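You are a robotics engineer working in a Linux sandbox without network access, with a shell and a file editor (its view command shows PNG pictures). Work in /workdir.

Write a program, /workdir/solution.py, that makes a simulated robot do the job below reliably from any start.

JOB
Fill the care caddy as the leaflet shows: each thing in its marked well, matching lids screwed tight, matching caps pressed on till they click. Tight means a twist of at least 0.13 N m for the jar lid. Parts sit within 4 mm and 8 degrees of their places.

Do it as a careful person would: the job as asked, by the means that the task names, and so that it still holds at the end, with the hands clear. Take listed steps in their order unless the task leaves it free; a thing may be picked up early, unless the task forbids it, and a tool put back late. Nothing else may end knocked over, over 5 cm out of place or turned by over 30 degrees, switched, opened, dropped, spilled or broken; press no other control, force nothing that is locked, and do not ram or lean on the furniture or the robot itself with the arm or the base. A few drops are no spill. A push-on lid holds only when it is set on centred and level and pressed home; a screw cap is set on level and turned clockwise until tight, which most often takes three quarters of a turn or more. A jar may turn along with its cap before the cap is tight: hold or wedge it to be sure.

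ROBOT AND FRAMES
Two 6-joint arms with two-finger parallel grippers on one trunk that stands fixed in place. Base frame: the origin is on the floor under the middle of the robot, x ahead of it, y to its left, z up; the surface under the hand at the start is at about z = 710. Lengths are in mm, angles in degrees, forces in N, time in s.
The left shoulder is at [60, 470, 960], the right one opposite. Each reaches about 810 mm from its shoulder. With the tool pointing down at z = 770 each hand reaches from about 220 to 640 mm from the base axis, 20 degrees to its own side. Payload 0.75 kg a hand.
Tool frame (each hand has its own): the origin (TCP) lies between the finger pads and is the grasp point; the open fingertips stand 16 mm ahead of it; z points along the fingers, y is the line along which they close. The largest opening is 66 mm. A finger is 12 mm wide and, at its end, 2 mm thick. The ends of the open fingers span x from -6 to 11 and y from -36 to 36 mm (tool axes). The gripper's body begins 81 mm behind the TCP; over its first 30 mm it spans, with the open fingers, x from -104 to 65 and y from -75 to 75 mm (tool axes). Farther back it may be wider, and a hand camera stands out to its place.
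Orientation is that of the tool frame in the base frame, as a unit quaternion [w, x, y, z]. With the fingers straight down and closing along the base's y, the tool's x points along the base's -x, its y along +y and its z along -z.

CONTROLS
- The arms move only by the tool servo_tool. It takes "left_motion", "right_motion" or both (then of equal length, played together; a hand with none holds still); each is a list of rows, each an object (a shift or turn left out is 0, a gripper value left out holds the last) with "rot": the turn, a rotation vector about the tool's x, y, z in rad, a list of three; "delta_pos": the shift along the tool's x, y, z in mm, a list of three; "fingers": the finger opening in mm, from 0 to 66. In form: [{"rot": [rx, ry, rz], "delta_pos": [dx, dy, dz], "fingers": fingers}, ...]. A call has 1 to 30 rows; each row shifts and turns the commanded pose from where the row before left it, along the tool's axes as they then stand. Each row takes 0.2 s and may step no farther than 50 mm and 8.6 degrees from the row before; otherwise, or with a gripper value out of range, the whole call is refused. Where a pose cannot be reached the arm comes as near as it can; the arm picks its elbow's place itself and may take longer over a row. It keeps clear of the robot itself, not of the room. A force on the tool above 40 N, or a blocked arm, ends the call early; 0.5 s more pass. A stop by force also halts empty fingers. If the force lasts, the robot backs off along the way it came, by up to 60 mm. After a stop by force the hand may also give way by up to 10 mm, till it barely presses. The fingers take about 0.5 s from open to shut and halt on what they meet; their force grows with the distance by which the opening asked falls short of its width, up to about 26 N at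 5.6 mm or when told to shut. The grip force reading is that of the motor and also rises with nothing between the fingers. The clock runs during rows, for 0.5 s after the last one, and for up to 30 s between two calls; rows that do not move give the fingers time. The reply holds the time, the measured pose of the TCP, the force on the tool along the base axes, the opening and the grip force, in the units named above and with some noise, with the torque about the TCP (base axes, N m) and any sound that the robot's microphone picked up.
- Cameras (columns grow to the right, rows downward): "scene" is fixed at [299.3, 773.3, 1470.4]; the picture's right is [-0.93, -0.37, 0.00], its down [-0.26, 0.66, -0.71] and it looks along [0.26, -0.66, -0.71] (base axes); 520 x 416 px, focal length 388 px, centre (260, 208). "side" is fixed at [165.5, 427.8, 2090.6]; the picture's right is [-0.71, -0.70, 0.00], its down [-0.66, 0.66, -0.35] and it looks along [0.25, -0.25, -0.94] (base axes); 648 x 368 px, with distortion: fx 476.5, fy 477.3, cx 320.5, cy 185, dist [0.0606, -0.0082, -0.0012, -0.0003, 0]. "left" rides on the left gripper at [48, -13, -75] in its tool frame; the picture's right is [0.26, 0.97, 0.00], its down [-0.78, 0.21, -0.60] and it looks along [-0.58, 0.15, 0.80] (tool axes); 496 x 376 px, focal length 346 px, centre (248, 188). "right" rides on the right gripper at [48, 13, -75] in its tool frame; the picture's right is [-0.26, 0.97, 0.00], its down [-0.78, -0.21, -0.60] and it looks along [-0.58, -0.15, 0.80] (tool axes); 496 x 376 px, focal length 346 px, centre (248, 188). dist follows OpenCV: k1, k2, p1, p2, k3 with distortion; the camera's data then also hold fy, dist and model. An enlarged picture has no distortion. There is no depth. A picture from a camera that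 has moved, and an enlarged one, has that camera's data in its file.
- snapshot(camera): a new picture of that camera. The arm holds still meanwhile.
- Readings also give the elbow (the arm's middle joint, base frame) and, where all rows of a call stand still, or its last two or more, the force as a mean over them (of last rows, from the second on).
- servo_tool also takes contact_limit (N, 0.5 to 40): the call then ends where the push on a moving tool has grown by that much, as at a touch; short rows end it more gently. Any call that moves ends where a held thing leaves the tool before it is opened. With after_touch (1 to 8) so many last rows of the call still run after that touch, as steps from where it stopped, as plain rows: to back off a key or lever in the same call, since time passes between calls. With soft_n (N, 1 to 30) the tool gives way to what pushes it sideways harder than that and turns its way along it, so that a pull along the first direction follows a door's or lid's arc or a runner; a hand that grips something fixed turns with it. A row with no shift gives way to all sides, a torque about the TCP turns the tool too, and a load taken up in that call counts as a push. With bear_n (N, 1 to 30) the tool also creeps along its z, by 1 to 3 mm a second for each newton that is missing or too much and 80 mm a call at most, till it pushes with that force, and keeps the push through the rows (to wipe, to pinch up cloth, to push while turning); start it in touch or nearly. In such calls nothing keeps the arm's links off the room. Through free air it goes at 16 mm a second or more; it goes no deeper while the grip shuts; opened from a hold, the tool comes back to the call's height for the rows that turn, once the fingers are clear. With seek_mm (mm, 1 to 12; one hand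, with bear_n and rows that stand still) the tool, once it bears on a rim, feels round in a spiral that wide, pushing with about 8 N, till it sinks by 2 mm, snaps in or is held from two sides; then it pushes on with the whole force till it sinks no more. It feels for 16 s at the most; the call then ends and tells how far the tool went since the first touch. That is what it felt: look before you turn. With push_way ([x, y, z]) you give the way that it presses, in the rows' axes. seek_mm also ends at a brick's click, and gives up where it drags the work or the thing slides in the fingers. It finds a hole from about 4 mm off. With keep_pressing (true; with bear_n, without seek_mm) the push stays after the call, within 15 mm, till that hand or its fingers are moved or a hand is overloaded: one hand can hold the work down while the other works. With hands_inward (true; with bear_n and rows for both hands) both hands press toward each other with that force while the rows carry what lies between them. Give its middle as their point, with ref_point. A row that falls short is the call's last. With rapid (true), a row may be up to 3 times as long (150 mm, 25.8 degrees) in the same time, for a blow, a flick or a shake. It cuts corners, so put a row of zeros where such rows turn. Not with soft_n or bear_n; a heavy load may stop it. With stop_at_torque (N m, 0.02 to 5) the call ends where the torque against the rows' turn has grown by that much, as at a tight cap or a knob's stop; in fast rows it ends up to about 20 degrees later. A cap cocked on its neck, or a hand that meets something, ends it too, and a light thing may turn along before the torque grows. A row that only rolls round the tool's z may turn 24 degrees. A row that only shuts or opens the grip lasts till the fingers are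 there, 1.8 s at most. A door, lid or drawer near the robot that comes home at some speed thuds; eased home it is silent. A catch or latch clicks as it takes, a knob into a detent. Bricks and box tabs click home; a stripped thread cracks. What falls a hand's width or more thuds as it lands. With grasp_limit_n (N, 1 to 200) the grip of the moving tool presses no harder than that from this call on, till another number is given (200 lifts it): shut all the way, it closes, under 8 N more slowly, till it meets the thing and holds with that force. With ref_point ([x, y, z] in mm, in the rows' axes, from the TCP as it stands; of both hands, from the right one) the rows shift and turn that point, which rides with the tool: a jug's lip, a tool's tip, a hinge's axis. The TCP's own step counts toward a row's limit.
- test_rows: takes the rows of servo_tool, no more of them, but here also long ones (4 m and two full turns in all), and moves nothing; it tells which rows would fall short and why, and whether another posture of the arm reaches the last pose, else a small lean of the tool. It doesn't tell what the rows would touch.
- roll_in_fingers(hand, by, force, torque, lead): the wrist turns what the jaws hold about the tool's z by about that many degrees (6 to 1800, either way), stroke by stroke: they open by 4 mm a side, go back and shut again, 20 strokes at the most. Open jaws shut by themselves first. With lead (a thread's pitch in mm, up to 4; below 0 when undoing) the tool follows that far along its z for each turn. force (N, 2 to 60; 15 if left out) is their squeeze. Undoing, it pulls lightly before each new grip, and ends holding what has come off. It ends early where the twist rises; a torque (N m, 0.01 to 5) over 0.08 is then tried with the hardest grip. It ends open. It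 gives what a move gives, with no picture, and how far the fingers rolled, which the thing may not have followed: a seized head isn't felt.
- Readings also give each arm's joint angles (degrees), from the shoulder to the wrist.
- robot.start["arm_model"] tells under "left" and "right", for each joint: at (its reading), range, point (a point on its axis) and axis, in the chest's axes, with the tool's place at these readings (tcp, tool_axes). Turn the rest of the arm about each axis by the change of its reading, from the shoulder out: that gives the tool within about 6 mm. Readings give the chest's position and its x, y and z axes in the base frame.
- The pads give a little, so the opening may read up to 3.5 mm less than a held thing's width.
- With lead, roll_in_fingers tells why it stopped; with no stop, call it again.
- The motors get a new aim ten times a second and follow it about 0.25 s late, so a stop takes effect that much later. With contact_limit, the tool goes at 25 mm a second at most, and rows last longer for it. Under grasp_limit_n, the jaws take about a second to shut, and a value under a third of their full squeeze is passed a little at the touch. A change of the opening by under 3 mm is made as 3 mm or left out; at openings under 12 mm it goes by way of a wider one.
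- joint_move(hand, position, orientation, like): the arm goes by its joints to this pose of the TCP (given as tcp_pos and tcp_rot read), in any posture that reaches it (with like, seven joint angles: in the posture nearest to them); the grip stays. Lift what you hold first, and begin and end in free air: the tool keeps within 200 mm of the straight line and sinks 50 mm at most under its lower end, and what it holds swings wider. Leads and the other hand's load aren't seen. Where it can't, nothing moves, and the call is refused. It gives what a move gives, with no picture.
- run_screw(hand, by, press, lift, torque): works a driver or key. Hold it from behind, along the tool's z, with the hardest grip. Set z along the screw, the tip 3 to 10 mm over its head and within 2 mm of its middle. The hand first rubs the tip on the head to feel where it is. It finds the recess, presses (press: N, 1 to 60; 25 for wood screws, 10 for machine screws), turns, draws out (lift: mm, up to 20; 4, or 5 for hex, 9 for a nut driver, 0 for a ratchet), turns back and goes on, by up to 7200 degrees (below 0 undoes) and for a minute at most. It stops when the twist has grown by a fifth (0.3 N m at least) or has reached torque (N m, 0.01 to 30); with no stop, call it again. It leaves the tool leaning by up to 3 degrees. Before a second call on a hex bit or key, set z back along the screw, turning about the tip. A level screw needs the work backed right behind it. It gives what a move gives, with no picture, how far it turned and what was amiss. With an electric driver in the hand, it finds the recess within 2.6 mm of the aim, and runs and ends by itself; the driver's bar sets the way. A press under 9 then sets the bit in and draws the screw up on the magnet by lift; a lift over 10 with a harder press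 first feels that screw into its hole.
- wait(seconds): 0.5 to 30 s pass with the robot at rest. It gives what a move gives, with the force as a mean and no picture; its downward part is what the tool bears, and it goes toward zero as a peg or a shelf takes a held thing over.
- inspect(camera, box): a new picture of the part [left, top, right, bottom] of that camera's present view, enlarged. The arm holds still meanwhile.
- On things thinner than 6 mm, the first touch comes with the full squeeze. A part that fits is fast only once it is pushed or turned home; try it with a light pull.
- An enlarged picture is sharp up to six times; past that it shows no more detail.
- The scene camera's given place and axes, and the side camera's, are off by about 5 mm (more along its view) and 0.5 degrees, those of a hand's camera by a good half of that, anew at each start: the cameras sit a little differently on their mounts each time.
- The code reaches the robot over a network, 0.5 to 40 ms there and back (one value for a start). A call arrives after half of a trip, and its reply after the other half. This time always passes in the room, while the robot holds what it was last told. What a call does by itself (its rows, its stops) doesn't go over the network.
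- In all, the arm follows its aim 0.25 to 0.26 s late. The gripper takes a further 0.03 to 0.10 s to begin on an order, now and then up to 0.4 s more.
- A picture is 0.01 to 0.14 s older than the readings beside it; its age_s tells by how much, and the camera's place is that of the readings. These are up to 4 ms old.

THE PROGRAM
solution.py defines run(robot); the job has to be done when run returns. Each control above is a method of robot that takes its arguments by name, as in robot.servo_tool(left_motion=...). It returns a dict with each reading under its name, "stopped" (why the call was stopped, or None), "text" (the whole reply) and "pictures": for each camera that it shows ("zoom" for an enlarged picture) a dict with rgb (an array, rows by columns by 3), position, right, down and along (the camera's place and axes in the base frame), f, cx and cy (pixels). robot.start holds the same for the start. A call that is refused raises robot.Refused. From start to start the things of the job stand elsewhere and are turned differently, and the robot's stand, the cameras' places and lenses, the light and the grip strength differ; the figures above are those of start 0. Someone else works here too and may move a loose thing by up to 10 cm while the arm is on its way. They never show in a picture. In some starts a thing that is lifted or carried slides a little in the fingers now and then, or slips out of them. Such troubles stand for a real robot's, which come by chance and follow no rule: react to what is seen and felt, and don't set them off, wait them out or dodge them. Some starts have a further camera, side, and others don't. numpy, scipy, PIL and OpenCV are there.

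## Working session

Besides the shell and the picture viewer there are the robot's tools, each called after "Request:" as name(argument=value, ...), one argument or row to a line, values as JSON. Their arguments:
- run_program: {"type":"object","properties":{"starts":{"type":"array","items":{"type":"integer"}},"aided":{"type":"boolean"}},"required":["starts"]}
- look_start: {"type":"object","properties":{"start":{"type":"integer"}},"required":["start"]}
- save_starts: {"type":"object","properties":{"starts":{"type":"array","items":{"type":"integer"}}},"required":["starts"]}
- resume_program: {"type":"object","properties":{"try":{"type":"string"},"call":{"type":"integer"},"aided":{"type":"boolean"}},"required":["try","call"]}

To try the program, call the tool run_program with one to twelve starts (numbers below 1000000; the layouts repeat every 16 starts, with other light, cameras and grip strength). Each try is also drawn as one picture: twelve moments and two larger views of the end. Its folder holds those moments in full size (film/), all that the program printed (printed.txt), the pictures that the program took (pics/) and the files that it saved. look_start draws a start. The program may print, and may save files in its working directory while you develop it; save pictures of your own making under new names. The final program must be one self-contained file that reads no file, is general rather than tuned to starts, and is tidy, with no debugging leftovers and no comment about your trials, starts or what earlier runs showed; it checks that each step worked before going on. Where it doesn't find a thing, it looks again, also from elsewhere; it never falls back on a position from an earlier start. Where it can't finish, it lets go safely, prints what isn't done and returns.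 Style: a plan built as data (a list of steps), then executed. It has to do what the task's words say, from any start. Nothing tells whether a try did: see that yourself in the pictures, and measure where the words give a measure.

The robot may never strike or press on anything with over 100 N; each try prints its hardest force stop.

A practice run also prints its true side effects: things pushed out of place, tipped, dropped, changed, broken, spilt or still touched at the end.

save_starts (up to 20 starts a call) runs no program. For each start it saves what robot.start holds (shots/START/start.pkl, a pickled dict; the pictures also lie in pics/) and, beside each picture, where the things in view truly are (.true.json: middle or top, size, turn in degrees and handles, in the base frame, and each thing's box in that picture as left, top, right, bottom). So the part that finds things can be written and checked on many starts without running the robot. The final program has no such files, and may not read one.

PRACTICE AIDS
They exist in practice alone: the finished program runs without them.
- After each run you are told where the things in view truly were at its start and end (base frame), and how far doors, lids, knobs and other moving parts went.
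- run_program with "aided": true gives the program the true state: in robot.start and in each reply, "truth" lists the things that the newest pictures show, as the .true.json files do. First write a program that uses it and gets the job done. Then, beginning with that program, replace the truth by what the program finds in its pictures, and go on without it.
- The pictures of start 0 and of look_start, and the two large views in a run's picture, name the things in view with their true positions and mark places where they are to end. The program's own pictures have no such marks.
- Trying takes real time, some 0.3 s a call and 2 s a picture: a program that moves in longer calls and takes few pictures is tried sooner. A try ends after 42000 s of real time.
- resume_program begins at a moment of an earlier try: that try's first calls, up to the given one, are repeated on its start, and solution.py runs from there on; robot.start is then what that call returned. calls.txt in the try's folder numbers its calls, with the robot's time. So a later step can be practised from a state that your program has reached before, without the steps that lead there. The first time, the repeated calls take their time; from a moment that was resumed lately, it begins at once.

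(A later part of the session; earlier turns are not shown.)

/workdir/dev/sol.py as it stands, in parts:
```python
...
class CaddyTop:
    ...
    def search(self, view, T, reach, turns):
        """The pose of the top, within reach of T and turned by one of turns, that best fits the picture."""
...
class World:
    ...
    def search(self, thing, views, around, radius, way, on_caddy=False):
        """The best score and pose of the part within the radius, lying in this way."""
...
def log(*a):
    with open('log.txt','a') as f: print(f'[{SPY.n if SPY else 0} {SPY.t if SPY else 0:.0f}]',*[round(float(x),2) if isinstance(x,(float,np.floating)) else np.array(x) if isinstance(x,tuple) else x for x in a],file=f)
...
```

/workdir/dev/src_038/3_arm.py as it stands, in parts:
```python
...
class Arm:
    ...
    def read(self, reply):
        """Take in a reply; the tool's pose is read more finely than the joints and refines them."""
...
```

View /workdir/v/a.png

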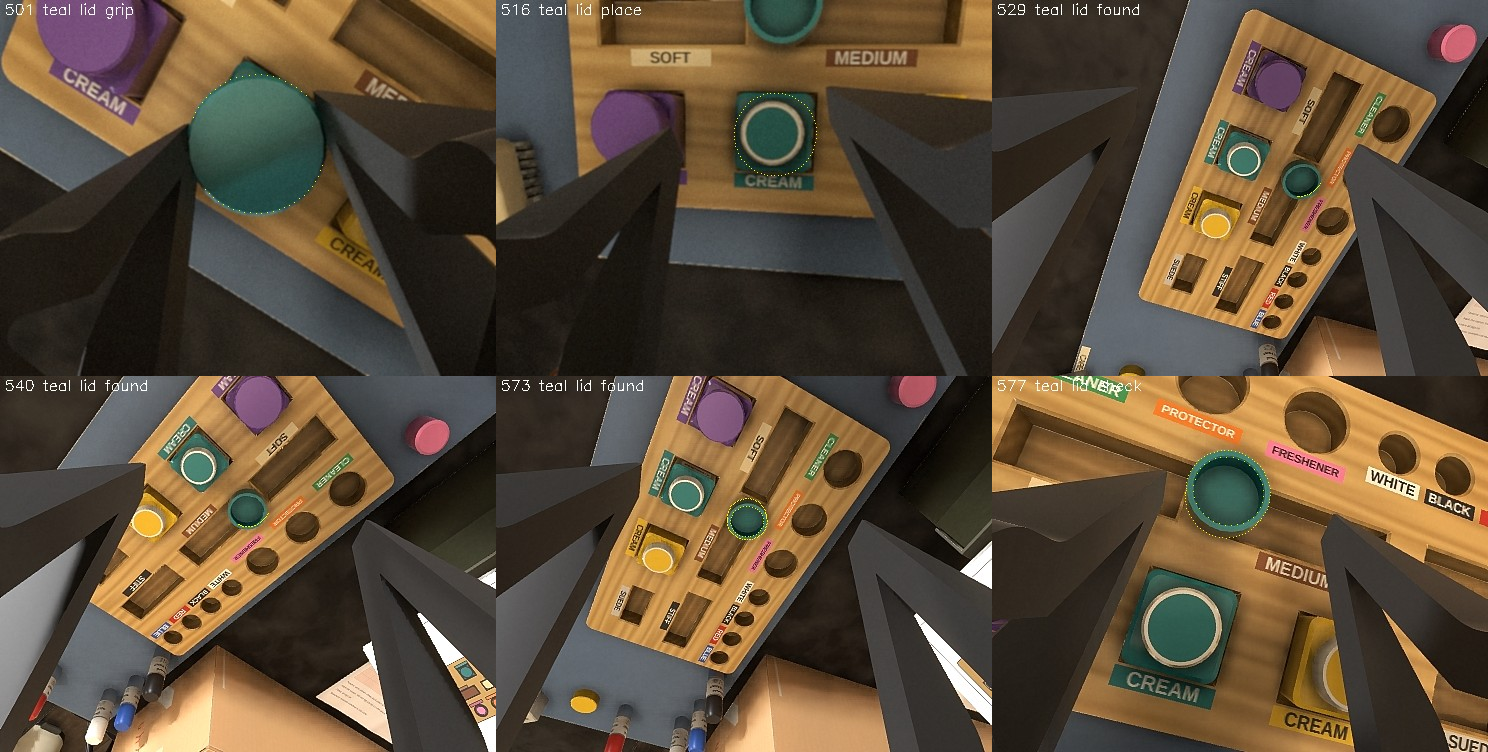

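```bash
cd /workdir; cat src/3_arm.py; cat > dev/t68.py <<'E'
import re,sys,glob,numpy as np
rows=[]
for f in sorted(glob.glob('runs/03[2-8]_*/log.txt')):
    L=open(f).read().splitlines(); hop=None
    for i,l in enumerate(L):
        m=re.search(r'hop (\w+ lid) (\w+) lean (\S+)',l)
        if m: hop=m.groups()
        if 'lowered off' in l and i+1<len(L) and 'turned' in L[i+1]:
            t=L[i+1]
            m=re.search(r'turned (\S+) of (\S+) M \[(.*?)\] F \[(.*?)\] off \[(.*?)\]',t)
            if m:
                F=np.array(m[4].split(),float); off=np.array(m[5].split(),float)
                lo=np.array(re.search(r'off \[(.*?)\]',l)[1].split(),float)
                rows.append((np.hypot(*off[:2]),f[5:17],hop,m[1],m[2],F,off,lo))
rows.sort(key=lambda r:-r[0])
for r in rows[:25]: print(round(r[0],1),*r[1:])
print(len(rows), np.percentile([r[0] for r in rows],[50,75,90,95]))
print([ (r[2][2],r[4]) for r in rows if float(r[4])<60])
E
python3 dev/t68.py
```

```text
# ---------------------------------------------------------------- the arms

UPPER_ARM, FOREARM, HAND = np.array([59.55, 0.0, 300.0]), 300.0, 199.75
JOINT_LOW = np.array([-170.0, -100.0, 18.0, -150.0, 8.0, -170.0])
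JOINT_HIGH = np.array([170.0, 68.5, 170.0, 150.0, 122.0, 170.0])
JOINT_PLAY = np.array([0.16, 0.75, 0.28, 0.13, 0.08, 0.32])   # a moving joint trails its command by this
JOINT_FINE = np.array([0.04, 0.25, 0.12, 0.15, 0.15, 0.25])   # errors too small to be worth correcting
OPEN = 66.0


class Arm:
    """One arm: its calibrated kinematics, and moves that allow for the friction in its joints."""

    def __init__(self, robot, side):
        self.robot, self.side = robot, side
        self.sign = -1 if side == "left" else 1
        self.shoulder = np.array([60.0, -470.0 * self.sign, 960.0])
        self.errors = np.zeros(15)   # base shift, joint offsets, camera shift and turn
        self.gain = np.ones(3)   # evens out the camera's brightness and colour cast
        self.lag = np.zeros(6)
        self.load, self.grip = None, None   # the part held, and its pose in the tool frame
        self.hop, self.origin = None, None   # its errand, and the tool's pose when it was taken up
        self.clicked = False
        self.read(robot.start)
        picture = robot.start["pictures"][side]
        self.given_mount = inverse(self.reading) @ camera_pose(picture)

    # Kinematics

    def chain(self, q):
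        """Ideal tool pose, and a point on and the direction of each joint's axis."""
        s = self.sign
        R1 = rot_z(s * q[0])
        R2 = R1 @ rot_y(q[1])
        R3 = R2 @ rot_y(q[2])
        R4 = R3 @ rot_z(s * q[3])
        R5 = R4 @ rot_y(q[4])
        elbow = self.shoulder + R2 @ UPPER_ARM
        wrist = elbow + FOREARM * R3[:, 2]
        T = pose(wrist + HAND * R5[:, 2], R5 @ rot_z(s * q[5]))
        points = np.array([self.shoulder, self.shoulder, elbow, wrist, wrist, wrist])
        return T, points, np.array([s * UP, R1[:, 1], R1[:, 1], s * R3[:, 2], R4[:, 1], s * R5[:, 2]])

    def jacobian(self, q):
        """Shift (mm) and turn (rad) of the tool in base axes for each degree of each joint."""
        T, points, axes = self.chain(q)
        return np.r_[np.cross(axes, T[:3, 3] - points).T, axes.T] * math.radians(1)

    def tool_at(self, q):
        return shifted(self.chain(q + self.errors[3:9])[0], self.errors[:3])

    def joints_for(self, T):
        """The joint readings at which the tool truly has each pose, and how far they keep from their limits."""
        R = T[..., :3, :3]
        x, y, z = np.moveaxis(T[..., :3, 3] - HAND * R[..., 2] - self.shoulder - self.errors[:3], -1, 0)
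        upper, crank = norm(UPPER_ARM), math.atan2(UPPER_ARM[0], UPPER_ARM[2])
        bend = np.arccos(np.clip((x * x + y * y + z * z - upper ** 2 - FOREARM ** 2) / (2 * upper * FOREARM), -1, 1))
        waist = np.arctan2(y, x)
        lift = np.arctan2(np.hypot(x, y), z) - crank - np.arctan2(FOREARM * np.sin(bend), upper + FOREARM * np.cos(bend))
        cw, sw, cp, sp = np.cos(waist), np.sin(waist), np.cos(lift + bend + crank), np.sin(lift + bend + crank)
        forearm = np.array([[cw * cp, sw * cp, -sp], [-sw, cw, 0 * cw], [cw * sp, sw * sp, cp]])
        W = np.moveaxis(forearm, (0, 1), (-2, -1)) @ R
        q = np.stack([self.sign * waist, lift, bend + crank, self.sign * np.arctan2(W[..., 1, 2], W[..., 0, 2]),
                      np.arccos(np.clip(W[..., 2, 2], -1, 1)), self.sign * np.arctan2(W[..., 2, 1], -W[..., 2, 0])], -1)
        q = np.degrees(q) - self.errors[3:9]
        return q, np.minimum(q - JOINT_LOW, JOINT_HIGH - q).min(-1)

    def solve(self, T, slack=0.0):
        q, room = self.joints_for(T)
        return q if room > slack else None

    def reach(self, T):
        q = self.solve(T, -4)
        if q is None:
            raise Trouble(f"the {self.side} arm cannot reach there")
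        return q

    def raised(self, q, rise, back=0):
        """Joint readings with the tool higher by rise, and drawn back as far as its reach demands."""
        T = self.tool_at(q)
        inward = unit((self.shoulder - T[:3, 3]) * [1, 1, 0])
        options = (self.solve(shifted(T, rise * UP + way * inward)) for way in range(back, 200, 8))
        return next((high for high in options if high is not None), q)

    @property
    def tool(self):
        return self.tool_at(self.q)

    @property
    def mount(self):
        return nudged(self.given_mount, self.errors[9:])

    @property
    def has_lost_load(self):
        return self.load is not None and self.width < 6

    # Readings

    def read(self, reply):
        """Take in a reply; the tool's pose is read more finely than the joints and refines them."""
        key = self.side + "_"
        q = np.delete(reply[key + "joint angles"], 2)
        R = Rotation.from_quat(np.roll(reply[key + "tcp_rot"], -1)).as_matrix()
        self.reading = pose(reply[key + "tcp_pos"], R)
        T = self.chain(q)[0]
        weight = np.array([1, 1, 1, 80, 80, 80.0])
        J = self.jacobian(q) * weight[:, None]
        miss = np.r_[self.reading[:3, 3] - T[:3, 3], rot_vector(R @ T[:3, :3].T)] * weight
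        self.q = q + np.linalg.solve(J.T @ J + 3 * np.eye(6), J.T @ miss)
        self.width = reply[key + "width"]
        self.squeeze = reply[key + "finger_force"]
        self.force = np.array(reply.get(key + "mean force", reply[key + "ft_force"]))
        self.moment = np.array(reply[key + "moment"])
        self.stopped = reply.get("stopped")
        self.clicked |= any(sound in str(reply.get("heard")) for sound in ("click", "snap"))
        self.reply = reply  #dbg

    # Moves

    def play(self, commands, fingers=None, **options):
        """Lead the commanded joints through these values, a row or more each; the fingers move halfway."""
        rows, ends = [], []
        for before, after in zip([self.q + self.lag, *commands], commands):
            step = step_between(self.chain(before)[0], self.chain(after)[0])
            marks = np.linspace(before, after, 2 + int(max(norm(step[:3]) / 40, math.degrees(norm(step[3:])) / 7.5)))
            for A, B in zip(marks, marks[1:]):
                step = step_between(self.chain(A)[0], self.chain(B)[0])
                rows.append({"delta_pos": step[:3].tolist(), "rot": step[3:].tolist()})
                ends.append(B)
        if fingers is not None:
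            rows[(len(rows) - 1) // 2]["fingers"] = float(np.clip(fingers, 0, OPEN))
        for first in range(0, len(rows), 30):
            try:
                self.read(self.robot.servo_tool(**{self.side + "_motion": rows[first:first + 30]}, **options))
            except self.robot.Refused as refusal:
                raise Trouble(f"a move was refused: {refusal}") from refusal
            if self.stopped:
                self.lag = np.zeros(6)
                return False
            self.lag = ends[first:first + 30][-1] - self.q
        return True

    def forget_lag(self):
        """In free air no joint trails its command by more than its play."""
        self.lag = np.clip(self.lag, -JOINT_PLAY, JOINT_PLAY)

    def follow(self, route, fingers=None, free=True, **options):
        """Go through the joint readings of the route; each command leads its joint by the play."""
        commands, lag, anchor, start = [], self.lag, self.q, self.q
        for q in route:
            going = np.abs(q - anchor) > JOINT_FINE
            lag = np.where(going, np.sign(q - anchor) * JOINT_PLAY, lag)
            anchor = np.where(going, q, anchor)
            commands.append(q + lag)
        arrived = self.play(commands, fingers, **options)
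        if arrived and free:
            self.lag = np.where(np.abs(self.q - start) > 4 * JOINT_FINE, lag, self.lag)
            self.forget_lag()
        return arrived

    def paced(self, route, pace):
        """Rows along a route of joint readings: at most pace mm each, easing in and out."""
        route = np.array([self.q, *route])
        tools = [self.chain(q)[0] for q in route]
        steps = np.array([step_between(A, B) for A, B in zip(tools, tools[1:])])
        cost = np.maximum.reduce([norm(steps[:, :3]) / pace, np.degrees(norm(steps[:, 3:])) / 5.5,
                                  np.abs(np.diff(route, axis=0)).max(1) / 7]) + 1e-6
        total = cost.sum()
        count = math.ceil(total) + (2 if total > 2 else 0)
        speed = np.minimum(1, np.minimum(np.arange(1, count + 1), np.arange(count, 0, -1)) / 3)
        marks = np.cumsum(speed) / speed.sum() * total
        return [np.array([np.interp(m, np.r_[0, np.cumsum(cost)], route[:, j]) for j in range(6)]) for m in marks]

    def line(self, poses):
        """Joint readings along the straight ways from here through the poses."""
        route = []
        for A, B in zip([self.tool, *poses], poses):
            step = step_between(A, B)
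            count = 1 + int(norm(step[:3]) / 12 + math.degrees(norm(step[3:])) / 6)
            route += [self.reach(blend(A, B, k / count)) for k in range(1, count + 1)]
        return route

    def go(self, route, pace=28.0, **options):
        if not self.follow(self.paced(route, pace), **options):
            raise Trouble(f"the {self.side} arm was stopped: {self.stopped}")

    def slide(self, poses, pace=12.0, **options):
        self.go(self.line(poses), pace, **options)

    def lift(self, height):
        self.go([self.raised(self.q, rise) for rise in np.linspace(0, height, 5)[1:]], 12)

    def miss(self, T, point):
        """How far a point of the tool lies from where pose T would put it."""
        return apply(self.tool, point) - apply(T, point)

    def steer(self, T, point, down):
        """One short step down, which also brings the tool's point over its place in T, and its axes in line.

        The shoulder sticks when it turns back, so on the way down the other joints make up for it.
        """
        J, tool = self.jacobian(self.q + self.errors[3:9]), self.tool
        J[:3] += np.cross(J[3:].T, tool[:3, :3] @ point).T
        wish = np.r_[-np.clip(self.miss(T, point)[:2], -4, 4), -down, rot_vector(T[:3, :3] @ tool[:3, :3].T)]
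        weighted = J.T * np.repeat([1, 75 ** 2], 3)
        for shoulder in (0.7, 1e6):
            step = np.linalg.solve(weighted @ J + np.diag([0.1, shoulder, 0.7, 0.1, 0.1, 0.1]), weighted @ wish)
            if step[1] >= 0 or down < 0:
                break
        if not self.play([self.q + self.lag + step]):
            raise Trouble(f"the {self.side} arm was stopped: {self.stopped}")

    def sink(self, T, point, floor, push=3.5):
        """Come down toward pose T step by step; returns whether the tool came to bear on something above the floor."""
        idle = np.clip(self.force[2], 2.0, 5.0)
        for _ in range(25):
            height = self.miss(T, point)[2]
            if height < floor + 1:
                break
            self.steer(T, point, min(4, height - floor + 1))
            log('      sink', self.miss(T, point), self.force[2], idle)  #dbg
            if self.force[2] > idle + push:
                return True
        return False

    def press(self, T, point, floor, limit):
        """Push down, keeping the point over its place, till it clicks, sinks to the floor or meets the limit."""
        for _ in range(40):
            if self.clicked or self.force[2] > limit or self.miss(T, point)[2] < floor:
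                break
            self.steer(T, point, 3)
            log('      press', self.miss(T, point), self.force, self.clicked)  #dbg

    def ease(self):
        """Stop pushing, so that the hand does not jump when it lets go."""
        self.play([self.q + self.lag / 2, self.q])

    def set_fingers(self, width, **options):
        self.play([self.q + self.lag] * 2, width, **options)

    def rest(self, seconds=0.5):
        before = self.q + self.lag
        self.read(self.robot.wait(seconds=seconds))
        self.lag = before - self.q


def camera_pose(picture):
    U, _, Vt = np.linalg.svd(np.c_[picture["right"], picture["down"], picture["along"]])
    return pose(picture["position"], U @ Vt)


def finger_corners(width, side, margin=0.0):
    """Corners of one finger and of its carriage, in the tool frame."""
    sections = [(16, -1.5, 9, 2), (0, -8, 13.5, 9), (-20, -16, 18, 19), (-36, -22, 27, 25), (-50, -27, 29, 27),
                (-60, -24, 22, 27), (-73, -24, 22, 27)]
    return np.array([(x, side * (width / 2 + y), z + (margin if z == 16 else 0))
                     for z, low, high, thick in sections
                     for x in (low - margin, high + margin)
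                     for y in ((16 - z) * 0.06 - margin, thick + margin)])


def box_points(x, y, z, step=18.0):
    axes = [np.linspace(low, high, 2 + int((high - low) / step)) for low, high in (x, y, z)]
    return np.array(list(product(*axes)))


BODY = np.concatenate([box_points((-27, 24), (-79, 79), (-104, -69)),      # rail
                       box_points((-112, -51), (-29, 29), (-139, -86)),    # spare camera
                       box_points((39, 71), (-27, 27), (-98, -66)),        # hand camera
                       box_points((-38, 38), (-38, 38), (-200, -135), 40)])


def hand_points(width):
    """Points all over the gripper, in the tool frame."""
    corners = np.concatenate([finger_corners(width, side).reshape(-1, 2, 2, 3) for side in (-1, 1)], 2)
    sections = np.concatenate([corners, (corners[1:] + corners[:-1]) / 2])
    return np.r_[sections.reshape(-1, 3), sections.mean(1).reshape(-1, 3), BODY]
10.9 036_start232 ('purple lid', 'left', '0.01') 100.44 245 [-23.4  11.5   8.6] [-9.54 -5.18 -3.48] [ 0.03 -3.69  6.3 ]
5.6 038_start247 ('teal lid', 'right', '-11.63') 30.25 30 [-11.1 -18.8   2.5] [5.45 1.46 0.42] [1.98 1.71 6.11]
3.2 036_start229 ('purple lid', 'left', '0.0') 244.46 245 [-6.2  2.9 13.8] [ 1.83 -2.67 -2.38] [0.09 0.67 5.03]
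3.2 038_start241 ('purple lid', 'right', '-35.0') 5.33 30 [ 1.7 -1.1 10.5] [2.29 2.27 0.06] [0.3  1.3  3.95]
2.9 038_start241 ('yellow lid', 'right', '10.0') 75.16 75 [-4.  -7.4  5.4] [2.67 1.21 0.12] [0.39 1.   4.97]
2.7 033_start224 ('yellow lid', 'right', '44.98') 44.92 45 [ 4.3  2.6 -2.6] [1.65 2.17 0.41] [0.62 0.66 4.32]
2.6 036_start227 ('purple lid', 'left', '-0.01') 239.85 240 [-9.3  7.6  6.9] [ 2.19 -1.33 -2.36] [-0.52  0.63  5.21]
2.4 037_start239 ('purple lid', 'right', '0.0') 239.88 240 [ 1.2 -1.1 15.6] [ 1.82  1.56 -2.4 ] [-0.36 -0.39  5.33]
2.4 037_start240 ('teal lid', 'right', '-35.0') 19.89 30 [11.8 12.8 -3. ] [1.58 1.74 0.14] [-0.61  0.91  2.7 ]
2.2 033_start224 ('purple lid', 'left', '0.0') 239.55 240 [-9.2  5.9 -0.3] [ 1.72 -1.41 -1.55] [-1.09 -0.17  5.01]
2.0 037_start238 ('teal lid', 'right', '-35.0') 24.91 30 [-11.1 -21.3   5.7] [1.5  1.26 0.11] [0.78 1.06 4.43]
1.9 038_start244 ('teal lid', 'left', '-30.0') 129.29 130 [-13.2   8.    7.9] [ 1.38  1.32 -1.26] [ 0.32 -0.97  2.7 ]
1.8 036_start226 ('teal lid', 'right', '-30.0') 30.03 30 [10.3 10.2 -2.8] [ 0.38  1.74 -0.24] [ 0.21 -0.27  2.54]
1.7 037_start238 ('yellow lid', 'right', '15.0') 69.94 70 [-13.5 -18.7   5. ] [ 1.35  0.95 -0.19] [1.04 1.15 4.73]
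1.6 036_start225 ('yellow lid', 'right', '15.0') 70.31 70 [-12.2 -20.    6.9] [ 1.62 -0.01 -0.42] [-0.67  1.02  5.23]
1.6 038_start247 ('purple lid', 'left', '-0.0') 240.02 240 [-1.9  0.3  9.6] [ 1.58 -0.35 -2.75] [-0.57  0.21  5.55]
1.6 037_start237 ('teal lid', 'left', '-0.0') 244.56 245 [ 3.3 -3.1 10.9] [ 1.29 -0.87 -2.54] [-0.24  0.14  5.49]
1.5 037_start239 ('yellow lid', 'right', '-0.0') 239.63 240 [-4.4 -4.2  9.1] [ 1.42  0.52 -2.22] [-0.44  0.49  5.1 ]
1.5 037_start233 ('teal lid', 'left', '0.01') 245.06 245 [-2.   0.9 10.7] [ 0.49 -1.42 -2.57] [0.94 0.53 5.2 ]
1.5 038_start247 ('yellow lid', 'right', '5.0') 149.47 150 [-15.  -19.8   6.1] [ 1.45 -0.34 -0.8 ] [0.43 0.29 5.  ]
1.5 036_start226 ('purple lid', 'left', '-25.0') 120.21 120 [ 6.1 -6.8 -3.9] [-1.17 -0.89 -0.71] [0.91 0.21 4.24]
1.5 036_start228 ('yellow lid', 'left', '0.0') 239.47 240 [-9.   6.5  8.8] [ 0.96 -1.09 -2.3 ] [0.   0.58 5.06]
1.4 038_start242 ('purple lid', 'left', '-30.0') 104.97 105 [ 2.9 -5.2 -6.7] [ 0.46 -1.36 -0.76] [-0.25  0.26  4.34]
1.4 036_start232 ('purple lid', 'left', '-0.0') 244.66 245 [-6.6  3.1  9.6] [ 0.82 -1.15 -2.63] [-0.05  0.46  4.67]
1.4 036_start231 ('teal lid', 'right', '-11.76') 29.91 30 [-10.2 -17.9   4.1] [0.96 0.97 0.24] [-0.1  -0.65  3.52]
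77 [0.98412398 1.48932871 2.3690241  2.98999313]
[('-11.63', '30'), ('-35.0', '30'), ('44.98', '45'), ('-35.0', '30'), ('-35.0', '30'), ('-30.0', '30'), ('-11.76', '30'), ('-30.0', '30'), ('-13.48', '30'), ('-35.0', '30'), ('-30.0', '30'), ('15.0', '30'), ('-7.88', '35'), ('-35.0', '30'), ('-19.99', '30'), ('-25.0', '30'), ('-20.0', '30'), ('-13.67', '30'), ('-13.84', '30'), ('-45.0', '30')]
```

```bash
cd /workdir; grep -n "THREAD_" src/2_shapes.py | head; cat >> dev/t68.py <<'E'
print()
for r in sorted(rows,key=lambda r:-r[7][2])[:16]: print(r[1],r[2],r[7],'drift',round(r[0],1))
print()
for r in sorted(rows,key=lambda r:-np.hypot(*r[7][:2]))[:10]: print(r[1],r[2],r[7],'drift',round(r[0],1))
E
python3 dev/t68.py | tail -29; grep -B14 -A8 "turned 100.44" runs/036_start232/log.txt | cut -c1-200;  grep -h "stuck off" runs/03[2-8]*/log.txt | cut -c1-150
```

```text
140:THREAD_PITCH, THREAD_RISE = 4.0, 6.3   # a loose lid stands that much higher
141:THREAD_TURN = 360 * THREAD_RISE / THREAD_PITCH
[('-11.63', '30'), ('-35.0', '30'), ('44.98', '45'), ('-35.0', '30'), ('-35.0', '30'), ('-30.0', '30'), ('-11.76', '30'), ('-30.0', '30'), ('-13.48', '30'), ('-35.0', '30'), ('-30.0', '30'), ('15.0', '30'), ('-7.88', '35'), ('-35.0', '30'), ('-19.99', '30'), ('-25.0', '30'), ('-20.0', '30'), ('-13.67', '30'), ('-13.84', '30'), ('-45.0', '30')]

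036_start232 ('purple lid', 'left', '0.01') [ 0.03 -3.69  6.3 ] drift 10.9
038_start247 ('teal lid', 'right', '-11.63') [1.98 1.71 6.11] drift 5.6
038_start247 ('purple lid', 'left', '-0.0') [-0.57  0.21  5.55] drift 1.6
038_start246 ('yellow lid', 'right', '5.0') [ 0.43 -0.08  5.55] drift 0.4
037_start237 ('teal lid', 'left', '-0.0') [-0.24  0.14  5.49] drift 1.6
037_start235 ('teal lid', 'left', '5.0') [-0.39  0.18  5.47] drift 0.9
033_start224 ('teal lid', 'left', '0.01') [ 0.49 -0.33  5.46] drift 1.1
038_start246 ('purple lid', 'left', '-5.01') [ 0.91 -0.52  5.37] drift 1.0
037_start238 ('purple lid', 'left', '-0.01') [ 0.87 -0.93  5.35] drift 0.7
038_start244 ('purple lid', 'left', '-15.0') [ 0.31 -0.58  5.35] drift 0.7
037_start239 ('purple lid', 'right', '0.0') [-0.36 -0.39  5.33] drift 2.4
036_start231 ('yellow lid', 'right', '5.0') [0.81 0.17 5.29] drift 0.7
038_start248 ('yellow lid', 'right', '-7.88') [0.93 2.1  5.26] drift 0.7
038_start242 ('yellow lid', 'right', '5.0') [0.63 0.65 5.24] drift 1.0
038_start245 ('yellow lid', 'left', '4.98') [ 0.8  -0.1   5.24] drift 0.7
036_start225 ('yellow lid', 'right', '15.0') [-0.67  1.02  5.23] drift 1.6

036_start232 ('purple lid', 'left', '0.01') [ 0.03 -3.69  6.3 ] drift 10.9
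038_start247 ('teal lid', 'right', '-11.63') [1.98 1.71 6.11] drift 5.6
038_start243 ('teal lid', 'right', '-35.0') [0.81 2.42 2.37] drift 0.8
038_start248 ('yellow lid', 'right', '-7.88') [0.93 2.1  5.26] drift 0.7
038_start241 ('teal lid', 'right', '-25.0') [1.01 1.72 4.76] drift 0.3
036_start227 ('teal lid', 'right', '-35.0') [0.32 1.82 2.42] drift 0.6
037_start240 ('purple lid', 'left', '-5.0') [ 1.26 -1.06  5.08] drift 0.7
036_start232 ('teal lid', 'left', '5.0') [ 1.32 -0.98  4.72] drift 0.3
037_start239 ('teal lid', 'right', '-0.0') [1.57 0.33 5.05] drift 1.1
037_start238 ('yellow lid', 'right', '15.0') [1.04 1.15 4.73] drift 1.7
[391 569]       sink [-1.73  1.03 11.55] 4.2 3.0
[392 570]       sink [ 0.78 -0.36  8.11] 3.9 3.0
[393 571]       sink [ 2.15 -1.83  7.5 ] 7.4 3.0
[395 572]       sink [ 1.   -2.02  7.2 ] 8.3 5.0
[396 573]    stuck off [-0.31 -1.07  7.1 ] rot [-0.36  0.07 -0.11] F [ 2.7 -2.4  6. ] M [-0.03  0.09 -0.05] lag [-0.27  0.81  0.74 -0.53 -0.29  0.04] w 35.0
[400 577]    held [0.75 0.62 0.58 0.62]
[400 577] grip 0.62 foot [-0.01 -0.05 -0.05] turn [-0.01 -0.1   0.02] w 35.0
[400 577]    caddy True 0 [119.   103.     0.11] [516.6   50.32 -89.99]
[402 579]       sink [-1.69  0.39 18.78] 3.7 3.0
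[403 579]       sink [-2.3   0.89 13.4 ] 3.5 3.0
[404 580]       sink [-0.48 -0.45  9.83] 3.3 3.0
[405 581]       sink [-1.01 -0.34  6.75] 4.5 3.0
[406 582]       sink [ 0.03 -1.91  6.3 ] 10.0 3.0
[406 582]    lowered off [ 0.03 -3.69  6.3 ] rot [-0.18 -0.23 -0.36] F [-10.9   5.6  10. ] M [-0.04  0.08 -0.03] lag [-0.08  1.22 -0.43  0.01 -0.85 -0.4 ] w 35.0
[407 590] turned 100.44 of 245 M [ 0.03 -0.09  0.3 ] F [-23.4  11.5   8.6] off [-9.54 -5.18 -3.48] 35.0
[409 592] TROUBLE purple lid the left arm cannot reach there
[413 597] stroke left 0.0 245
[413 597] travel left 0 0 11
[416 604]    caddy None 25 [189 137] [516.6   50.32 -89.99]
[416 604] in place purple lid 0.22 [0.25 0.8 ] [ 1.45 -0.17  1.17] 0.52
[416 604]    open jar 0.05
[418 607]       in [ 0.17 -0.02 -0.42] 3.3
[419 608]       in [-0.74  0.43 -0.4 ] 2.9
[1083 1894]    stuck off [-0.3  -0.33  9.01] rot [ 0.1  -0.21 -0.21] F [-9.   6.1  7.7] M [-0.03 -0.14  0.03] lag [-0.74  1.7  -0.3   0.22  0.73 -0.32
[1221 2123]    stuck off [ 0.59  1.87 11.75] rot [ 0.52 -0.21 -0.29] F [-4.7 -3.1  8.2] M [ 0.04 -0.06 -0.02] lag [-0.53  1.13 -0.04 -1.1   0.14  0.02
[1235 2133]    stuck off [ 1.21  0.1  11.04] rot [-0.01 -0.25  0.11] F [-11.1  -8.4   9.1] M [ 0.03 -0.19 -0.02] lag [-0.19  1.49  0.12 -0.85  0.21 -0
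[1249 2144]    stuck off [ 0.37  1.46 10.54] rot [ 0.33 -0.09  0.26] F [-6.2 -4.5 10.3] M [-0.02 -0.04 -0.03] lag [-0.11  1.07  1.18 -1.08 -0.05  0.74
[1263 2154]    stuck off [ 2.58  1.39 10.38] rot [ 0.21  0.06 -0.13] F [-1.6 -0.6  7.9] M [-0.06 -0.04 -0.17] lag [-0.09  1.06  1.13 -0.6   0.21 -0.22
[1281 2168]    stuck off [-0.63  3.26 10.12] rot [ 0.34  0.15 -0.12] F [10.1  8.8  7.5] M [-0.24  0.19  0.09] lag [-0.51  1.88  0.65 -1.    0.52 -0.35
[1295 2178]    stuck off [ 0.54 -2.   10.22] rot [-0.05 -0.17  0.35] F [-10.   -8.1   8.9] M [ 0.21 -0.05 -0.12] lag [ 0.49  1.3   0.88 -1.11 -0.28 -0
[1311 2190]    stuck off [0.71 1.79 9.95] rot [0.04 0.22 0.08] F [-3.2 -1.8  9.7] M [ 0.15  0.02 -0.16] lag [-0.4   1.32  1.74 -1.76  0.06 -0.18] w 35
[1328 2203]    stuck off [-1.96  0.04 10.08] rot [ 0.21  0.14 -0.03] F [-3.3 -3.   7.8] M [-0.14  0.24  0.02] lag [-0.46  1.69 -0.47 -0.63  0.34 -0.07
[1342 2214]    stuck off [ 2.66 -0.86 10.17] rot [0.24 0.04 0.05] F [-5.1 -4.2  7.9] M [ 0.01 -0.13 -0.07] lag [ 0.36  1.    1.52 -0.7  -0.31 -0.1 ] w
[1355 2223]    stuck off [-0.43  3.73 10.03] rot [ 0.31 -0.1   0.28] F [6.9 5.7 6.9] M [-0.15  0.18 -0.02] lag [-0.12  1.06  0.65 -1.03  0.06 -0.44] w
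[1373 2237]    stuck off [-1.32 -1.16 10.08] rot [ 0.23 -0.04  0.04] F [-10.9  -8.8   8.4] M [ 0.14 -0.06 -0.07] lag [ 0.53  1.53  0.43 -0.54  0.24 -0
[1760 2809]    stuck off [ 1.02 -1.7  13.47] rot [-0.32 -0.28 -0.11] F [ 4.5 -2.5  8.1] M [ 0.02  0.42 -0.42] lag [-0.18  0.92  0.98 -0.66 -0.5   0.3 
[2221 3328]    stuck off [-0.12 -1.53  9.01] rot [-0.05 -0.21  0.2 ] F [ 1.4 -0.8  8.8] M [0.01 0.09 0.16] lag [ 0.02  1.62  0.81  1.65 -0.13 -1.49] w
[1348 1881]    stuck off [0.92 0.35 8.41] rot [-0.   -0.09  0.12] F [8.3 5.4 9.5] M [0.02 0.05 0.08] lag [ 0.32  1.4   0.13 -0.32  1.2   0.56] w 29.2
[953 1335]    stuck off [ 2.01  0.86 19.11] rot [ 0.07 -0.24 -0.09] F [2.3 0.1 6.9] M [ 0.01 -0.19  0.01] lag [ 0.43  1.64  0.77  0.1   1.22 -0.07] w 
[1193 1582]    stuck off [ 1.1  -0.92  9.4 ] rot [0.04 0.01 0.02] F [ 1.3 -0.1  5.2] M [0.12 0.1  0.09] lag [ 0.14  0.94  0.28 -0.08  0.72 -0.24] w 30
[1205 1670]    stuck off [ 0.9  -2.12  8.25] rot [-0.19 -0.46 -0.21] F [11.3 -9.4  8.8] M [-0.02 -0.08  0.07] lag [-0.36  1.55  0.88  0.01  1.2   0.16
[347 532]    stuck off [-0.24 -2.61  7.02] rot [-0.34 -0.06 -0.17] F [-3.7  0.6  8.9] M [-0.06  0.16 -0.02] lag [-0.62  1.35 -0.09 -0.37 -0.21 -0.39] 
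[359 542]    stuck off [ 0.57 -2.11  7.02] rot [ 0.03  0.12 -0.01] F [-7.3  2.1  7.4] M [-0.09 -0.15  0.08] lag [-0.21  1.11 -0.1  -0.49 -0.01 -0.57] 
[371 552]    stuck off [-0.16 -0.57  7.57] rot [-0.18 -0.03 -0.06] F [-7.   4.   8.5] M [ 0.03  0.07 -0.01] lag [ 0.22  1.4  -0.45 -0.42 -0.13 -0.12] 
[384 563]    stuck off [ 2.94 -1.79  7.47] rot [-0.38 -0.02  0.01] F [-2.2 -0.3  9.3] M [-0.07 -0.11 -0.01] lag [-0.02  1.31  0.19 -1.13  0.31  0.12] 
[396 573]    stuck off [-0.31 -1.07  7.1 ] rot [-0.36  0.07 -0.11] F [ 2.7 -2.4  6. ] M [-0.03  0.09 -0.05] lag [-0.27  0.81  0.74 -0.53 -0.29  0.04] 
[1116 1435]    stuck off [ 0.54 -1.09  9.25] rot [-0.35  0.09  0.18] F [ 7.  -4.   7.5] M [-0.22 -0.04  0.08] lag [ 0.57  1.74  0.72  0.01  1.16 -0.65
[1105 1443]    stuck off [0.89 0.31 9.13] rot [ 0.26 -0.16  0.02] F [-0.8  2.4  8.6] M [-0.05  0.06 -0.03] lag [ 0.79  1.79  1.22  0.35  0.15 -0.11] w
[312 462]    stuck off [-0.85  0.99 11.4 ] rot [0.36 0.18 0.06] F [-7.8  7.4  2.4] M [-0.08 -0.05  0.08] lag [ 0.01  0.64  0.42 -0.06  0.34 -0.54] w 3
[1192 1575]    stuck off [ 1.13 -1.    9.07] rot [-0.13 -0.14  0.09] F [ 9.8 -7.4 11.1] M [ 0.08  0.18 -0.08] lag [-0.23  1.58  0.92 -0.22  0.87  0.05
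[549 787]    stuck off [ 1.66 -0.35  8.69] rot [-0.02 -0.34  0.1 ] F [1.6 0.4 9.5] M [-0.17  0.12  0.04] lag [ 0.5   1.37  0.78  0.1  -0.   -0.15] w 3
[1336 1872]    stuck off [ 0.87 -0.75  9.63] rot [-0.01 -0.08  0.15] F [ 9.9 -7.3  8.9] M [ 0.06 -0.11  0.11] lag [-0.48  0.98  0.96  0.15  0.87 -0.68
[1353 1876]    stuck off [ 0.19 -0.16  9.17] rot [0.09 0.08 0.1 ] F [ 6.7 -4.9  5.6] M [-0.18 -0.08  0.06] lag [ 0.48  0.47  1.57 -0.4   0.55 -0.02] w
```

```bash
cd /workdir; grep -n "purple lid" runs/038_start245/log.txt | cut -c1-200 | head -30; ls runs/038_start245/d | grep -E "^0(3[7-9]|4)" | grep jpg | tr '\n' ' '
```

```text
51:[137 185] find purple lid 0.82 [318.88  29.15 716.74] [0. 0. 1.]
261:[372 500] SAVE 372 purple lid
262:[372 500] hop purple lid left lean 0.0 open 58.0 None 2.0
265:[375 506] check purple lid 0.74 [0.8  0.88] [-0.19 -0.49  0.06] [-0.   -0.    0.15]
274:[386 522] FORCED DROP purple lid [415.12 253.47 799.94]
275:[388 524] TROUBLE purple lid the left arm was stopped: forced drop
282:[402 544] in place purple lid 0.47 [0.55 0.79] [1.27 0.07 2.77] 0.23
285:[402 544] find purple lid 0.56 [414.94 252.58 751.37] [0.05 0.48 0.87]
286:[402 544] hop purple lid left lean -13.97 open 58.0 None 3.05
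289:[405 555] check purple lid 0.68 [0.71 0.93] [ 0.06 -0.21 -0.62] [0.22 0.69 2.32]
298:[416 569] FORCED DROP purple lid [408.58 289.4  799.42]
299:[418 571] TROUBLE purple lid the left arm was stopped: forced drop
307:[432 591] in place purple lid 0.47 [0.55 0.77] [1.3  0.34 3.55] 0.31
310:[432 591] find purple lid 0.36 [455.04 273.32 776.42] [-0.15  0.37  0.92]
311:[432 591] hop purple lid left lean -18.27 open 58.0 None 2.72
314:[435 604] check purple lid 0.19 [0.24 0.73] [ 1.32  0.66 -0.11] [ 0.1  -0.01 -0.12]
315:[435 604] TROUBLE purple lid the purple lid is not where it was
322:[446 618] in place purple lid 0.5 [0.56 0.84] [1.45 1.09 2.27] 0.13
325:[446 618] find purple lid 0.34 [456.62 270.   786.78] [0.15 0.72 0.67]
326:[446 618] hop purple lid left lean 22.59 open 58.0 [300. 168. 710.] 9.68
329:[449 646] check purple lid 0.02 [0.04 0.16] [-0.65 -1.04  0.04] [ 0.02 -0.03  0.08]
330:[449 646] TROUBLE purple lid the purple lid is not where it was
337:[462 661] in place purple lid 0.51 [0.58 0.83] [2.3  1.03 2.7 ] 0.32
340:[462 661] find purple lid 0.32 [456.89 269.32 779.6 ] [0.04 0.68 0.73]
341:[462 661] hop purple lid left lean 17.93 open 58.0 None 3.87
344:[465 671] check purple lid 0.14 [0.19 0.62] [-0.06 -0.46 -0.12] [ 0.01 -0.05 -0.03]
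345:[465 671] TROUBLE purple lid the purple lid is not where it was
352:[478 688] in place purple lid 0.49 [0.54 0.84] [0.94 1.23 2.67] 0.31
355:[478 688] find purple lid 0.31 [457.6  268.86 775.08] [0.01 0.68 0.74]
356:[478 688] hop purple lid left lean 17.54 open 58.0 None 3.75
0372_place.jpg 0375_check.jpg 0384_grip.jpg 0402_found.jpg 0402_place.jpg 0405_check.jpg 0414_grip.jpg 0432_found.jpg 0432_place.jpg 0435_check.jpg 0446_found.jpg 0446_place.jpg 0449_check.jpg 0462_found.jpg 0462_place.jpg 0465_check.jpg 0478_found.jpg 0478_place.jpg 0481_check.jpg 0494_found.jpg 0494_place.jpg 0498_check.jpg 
```

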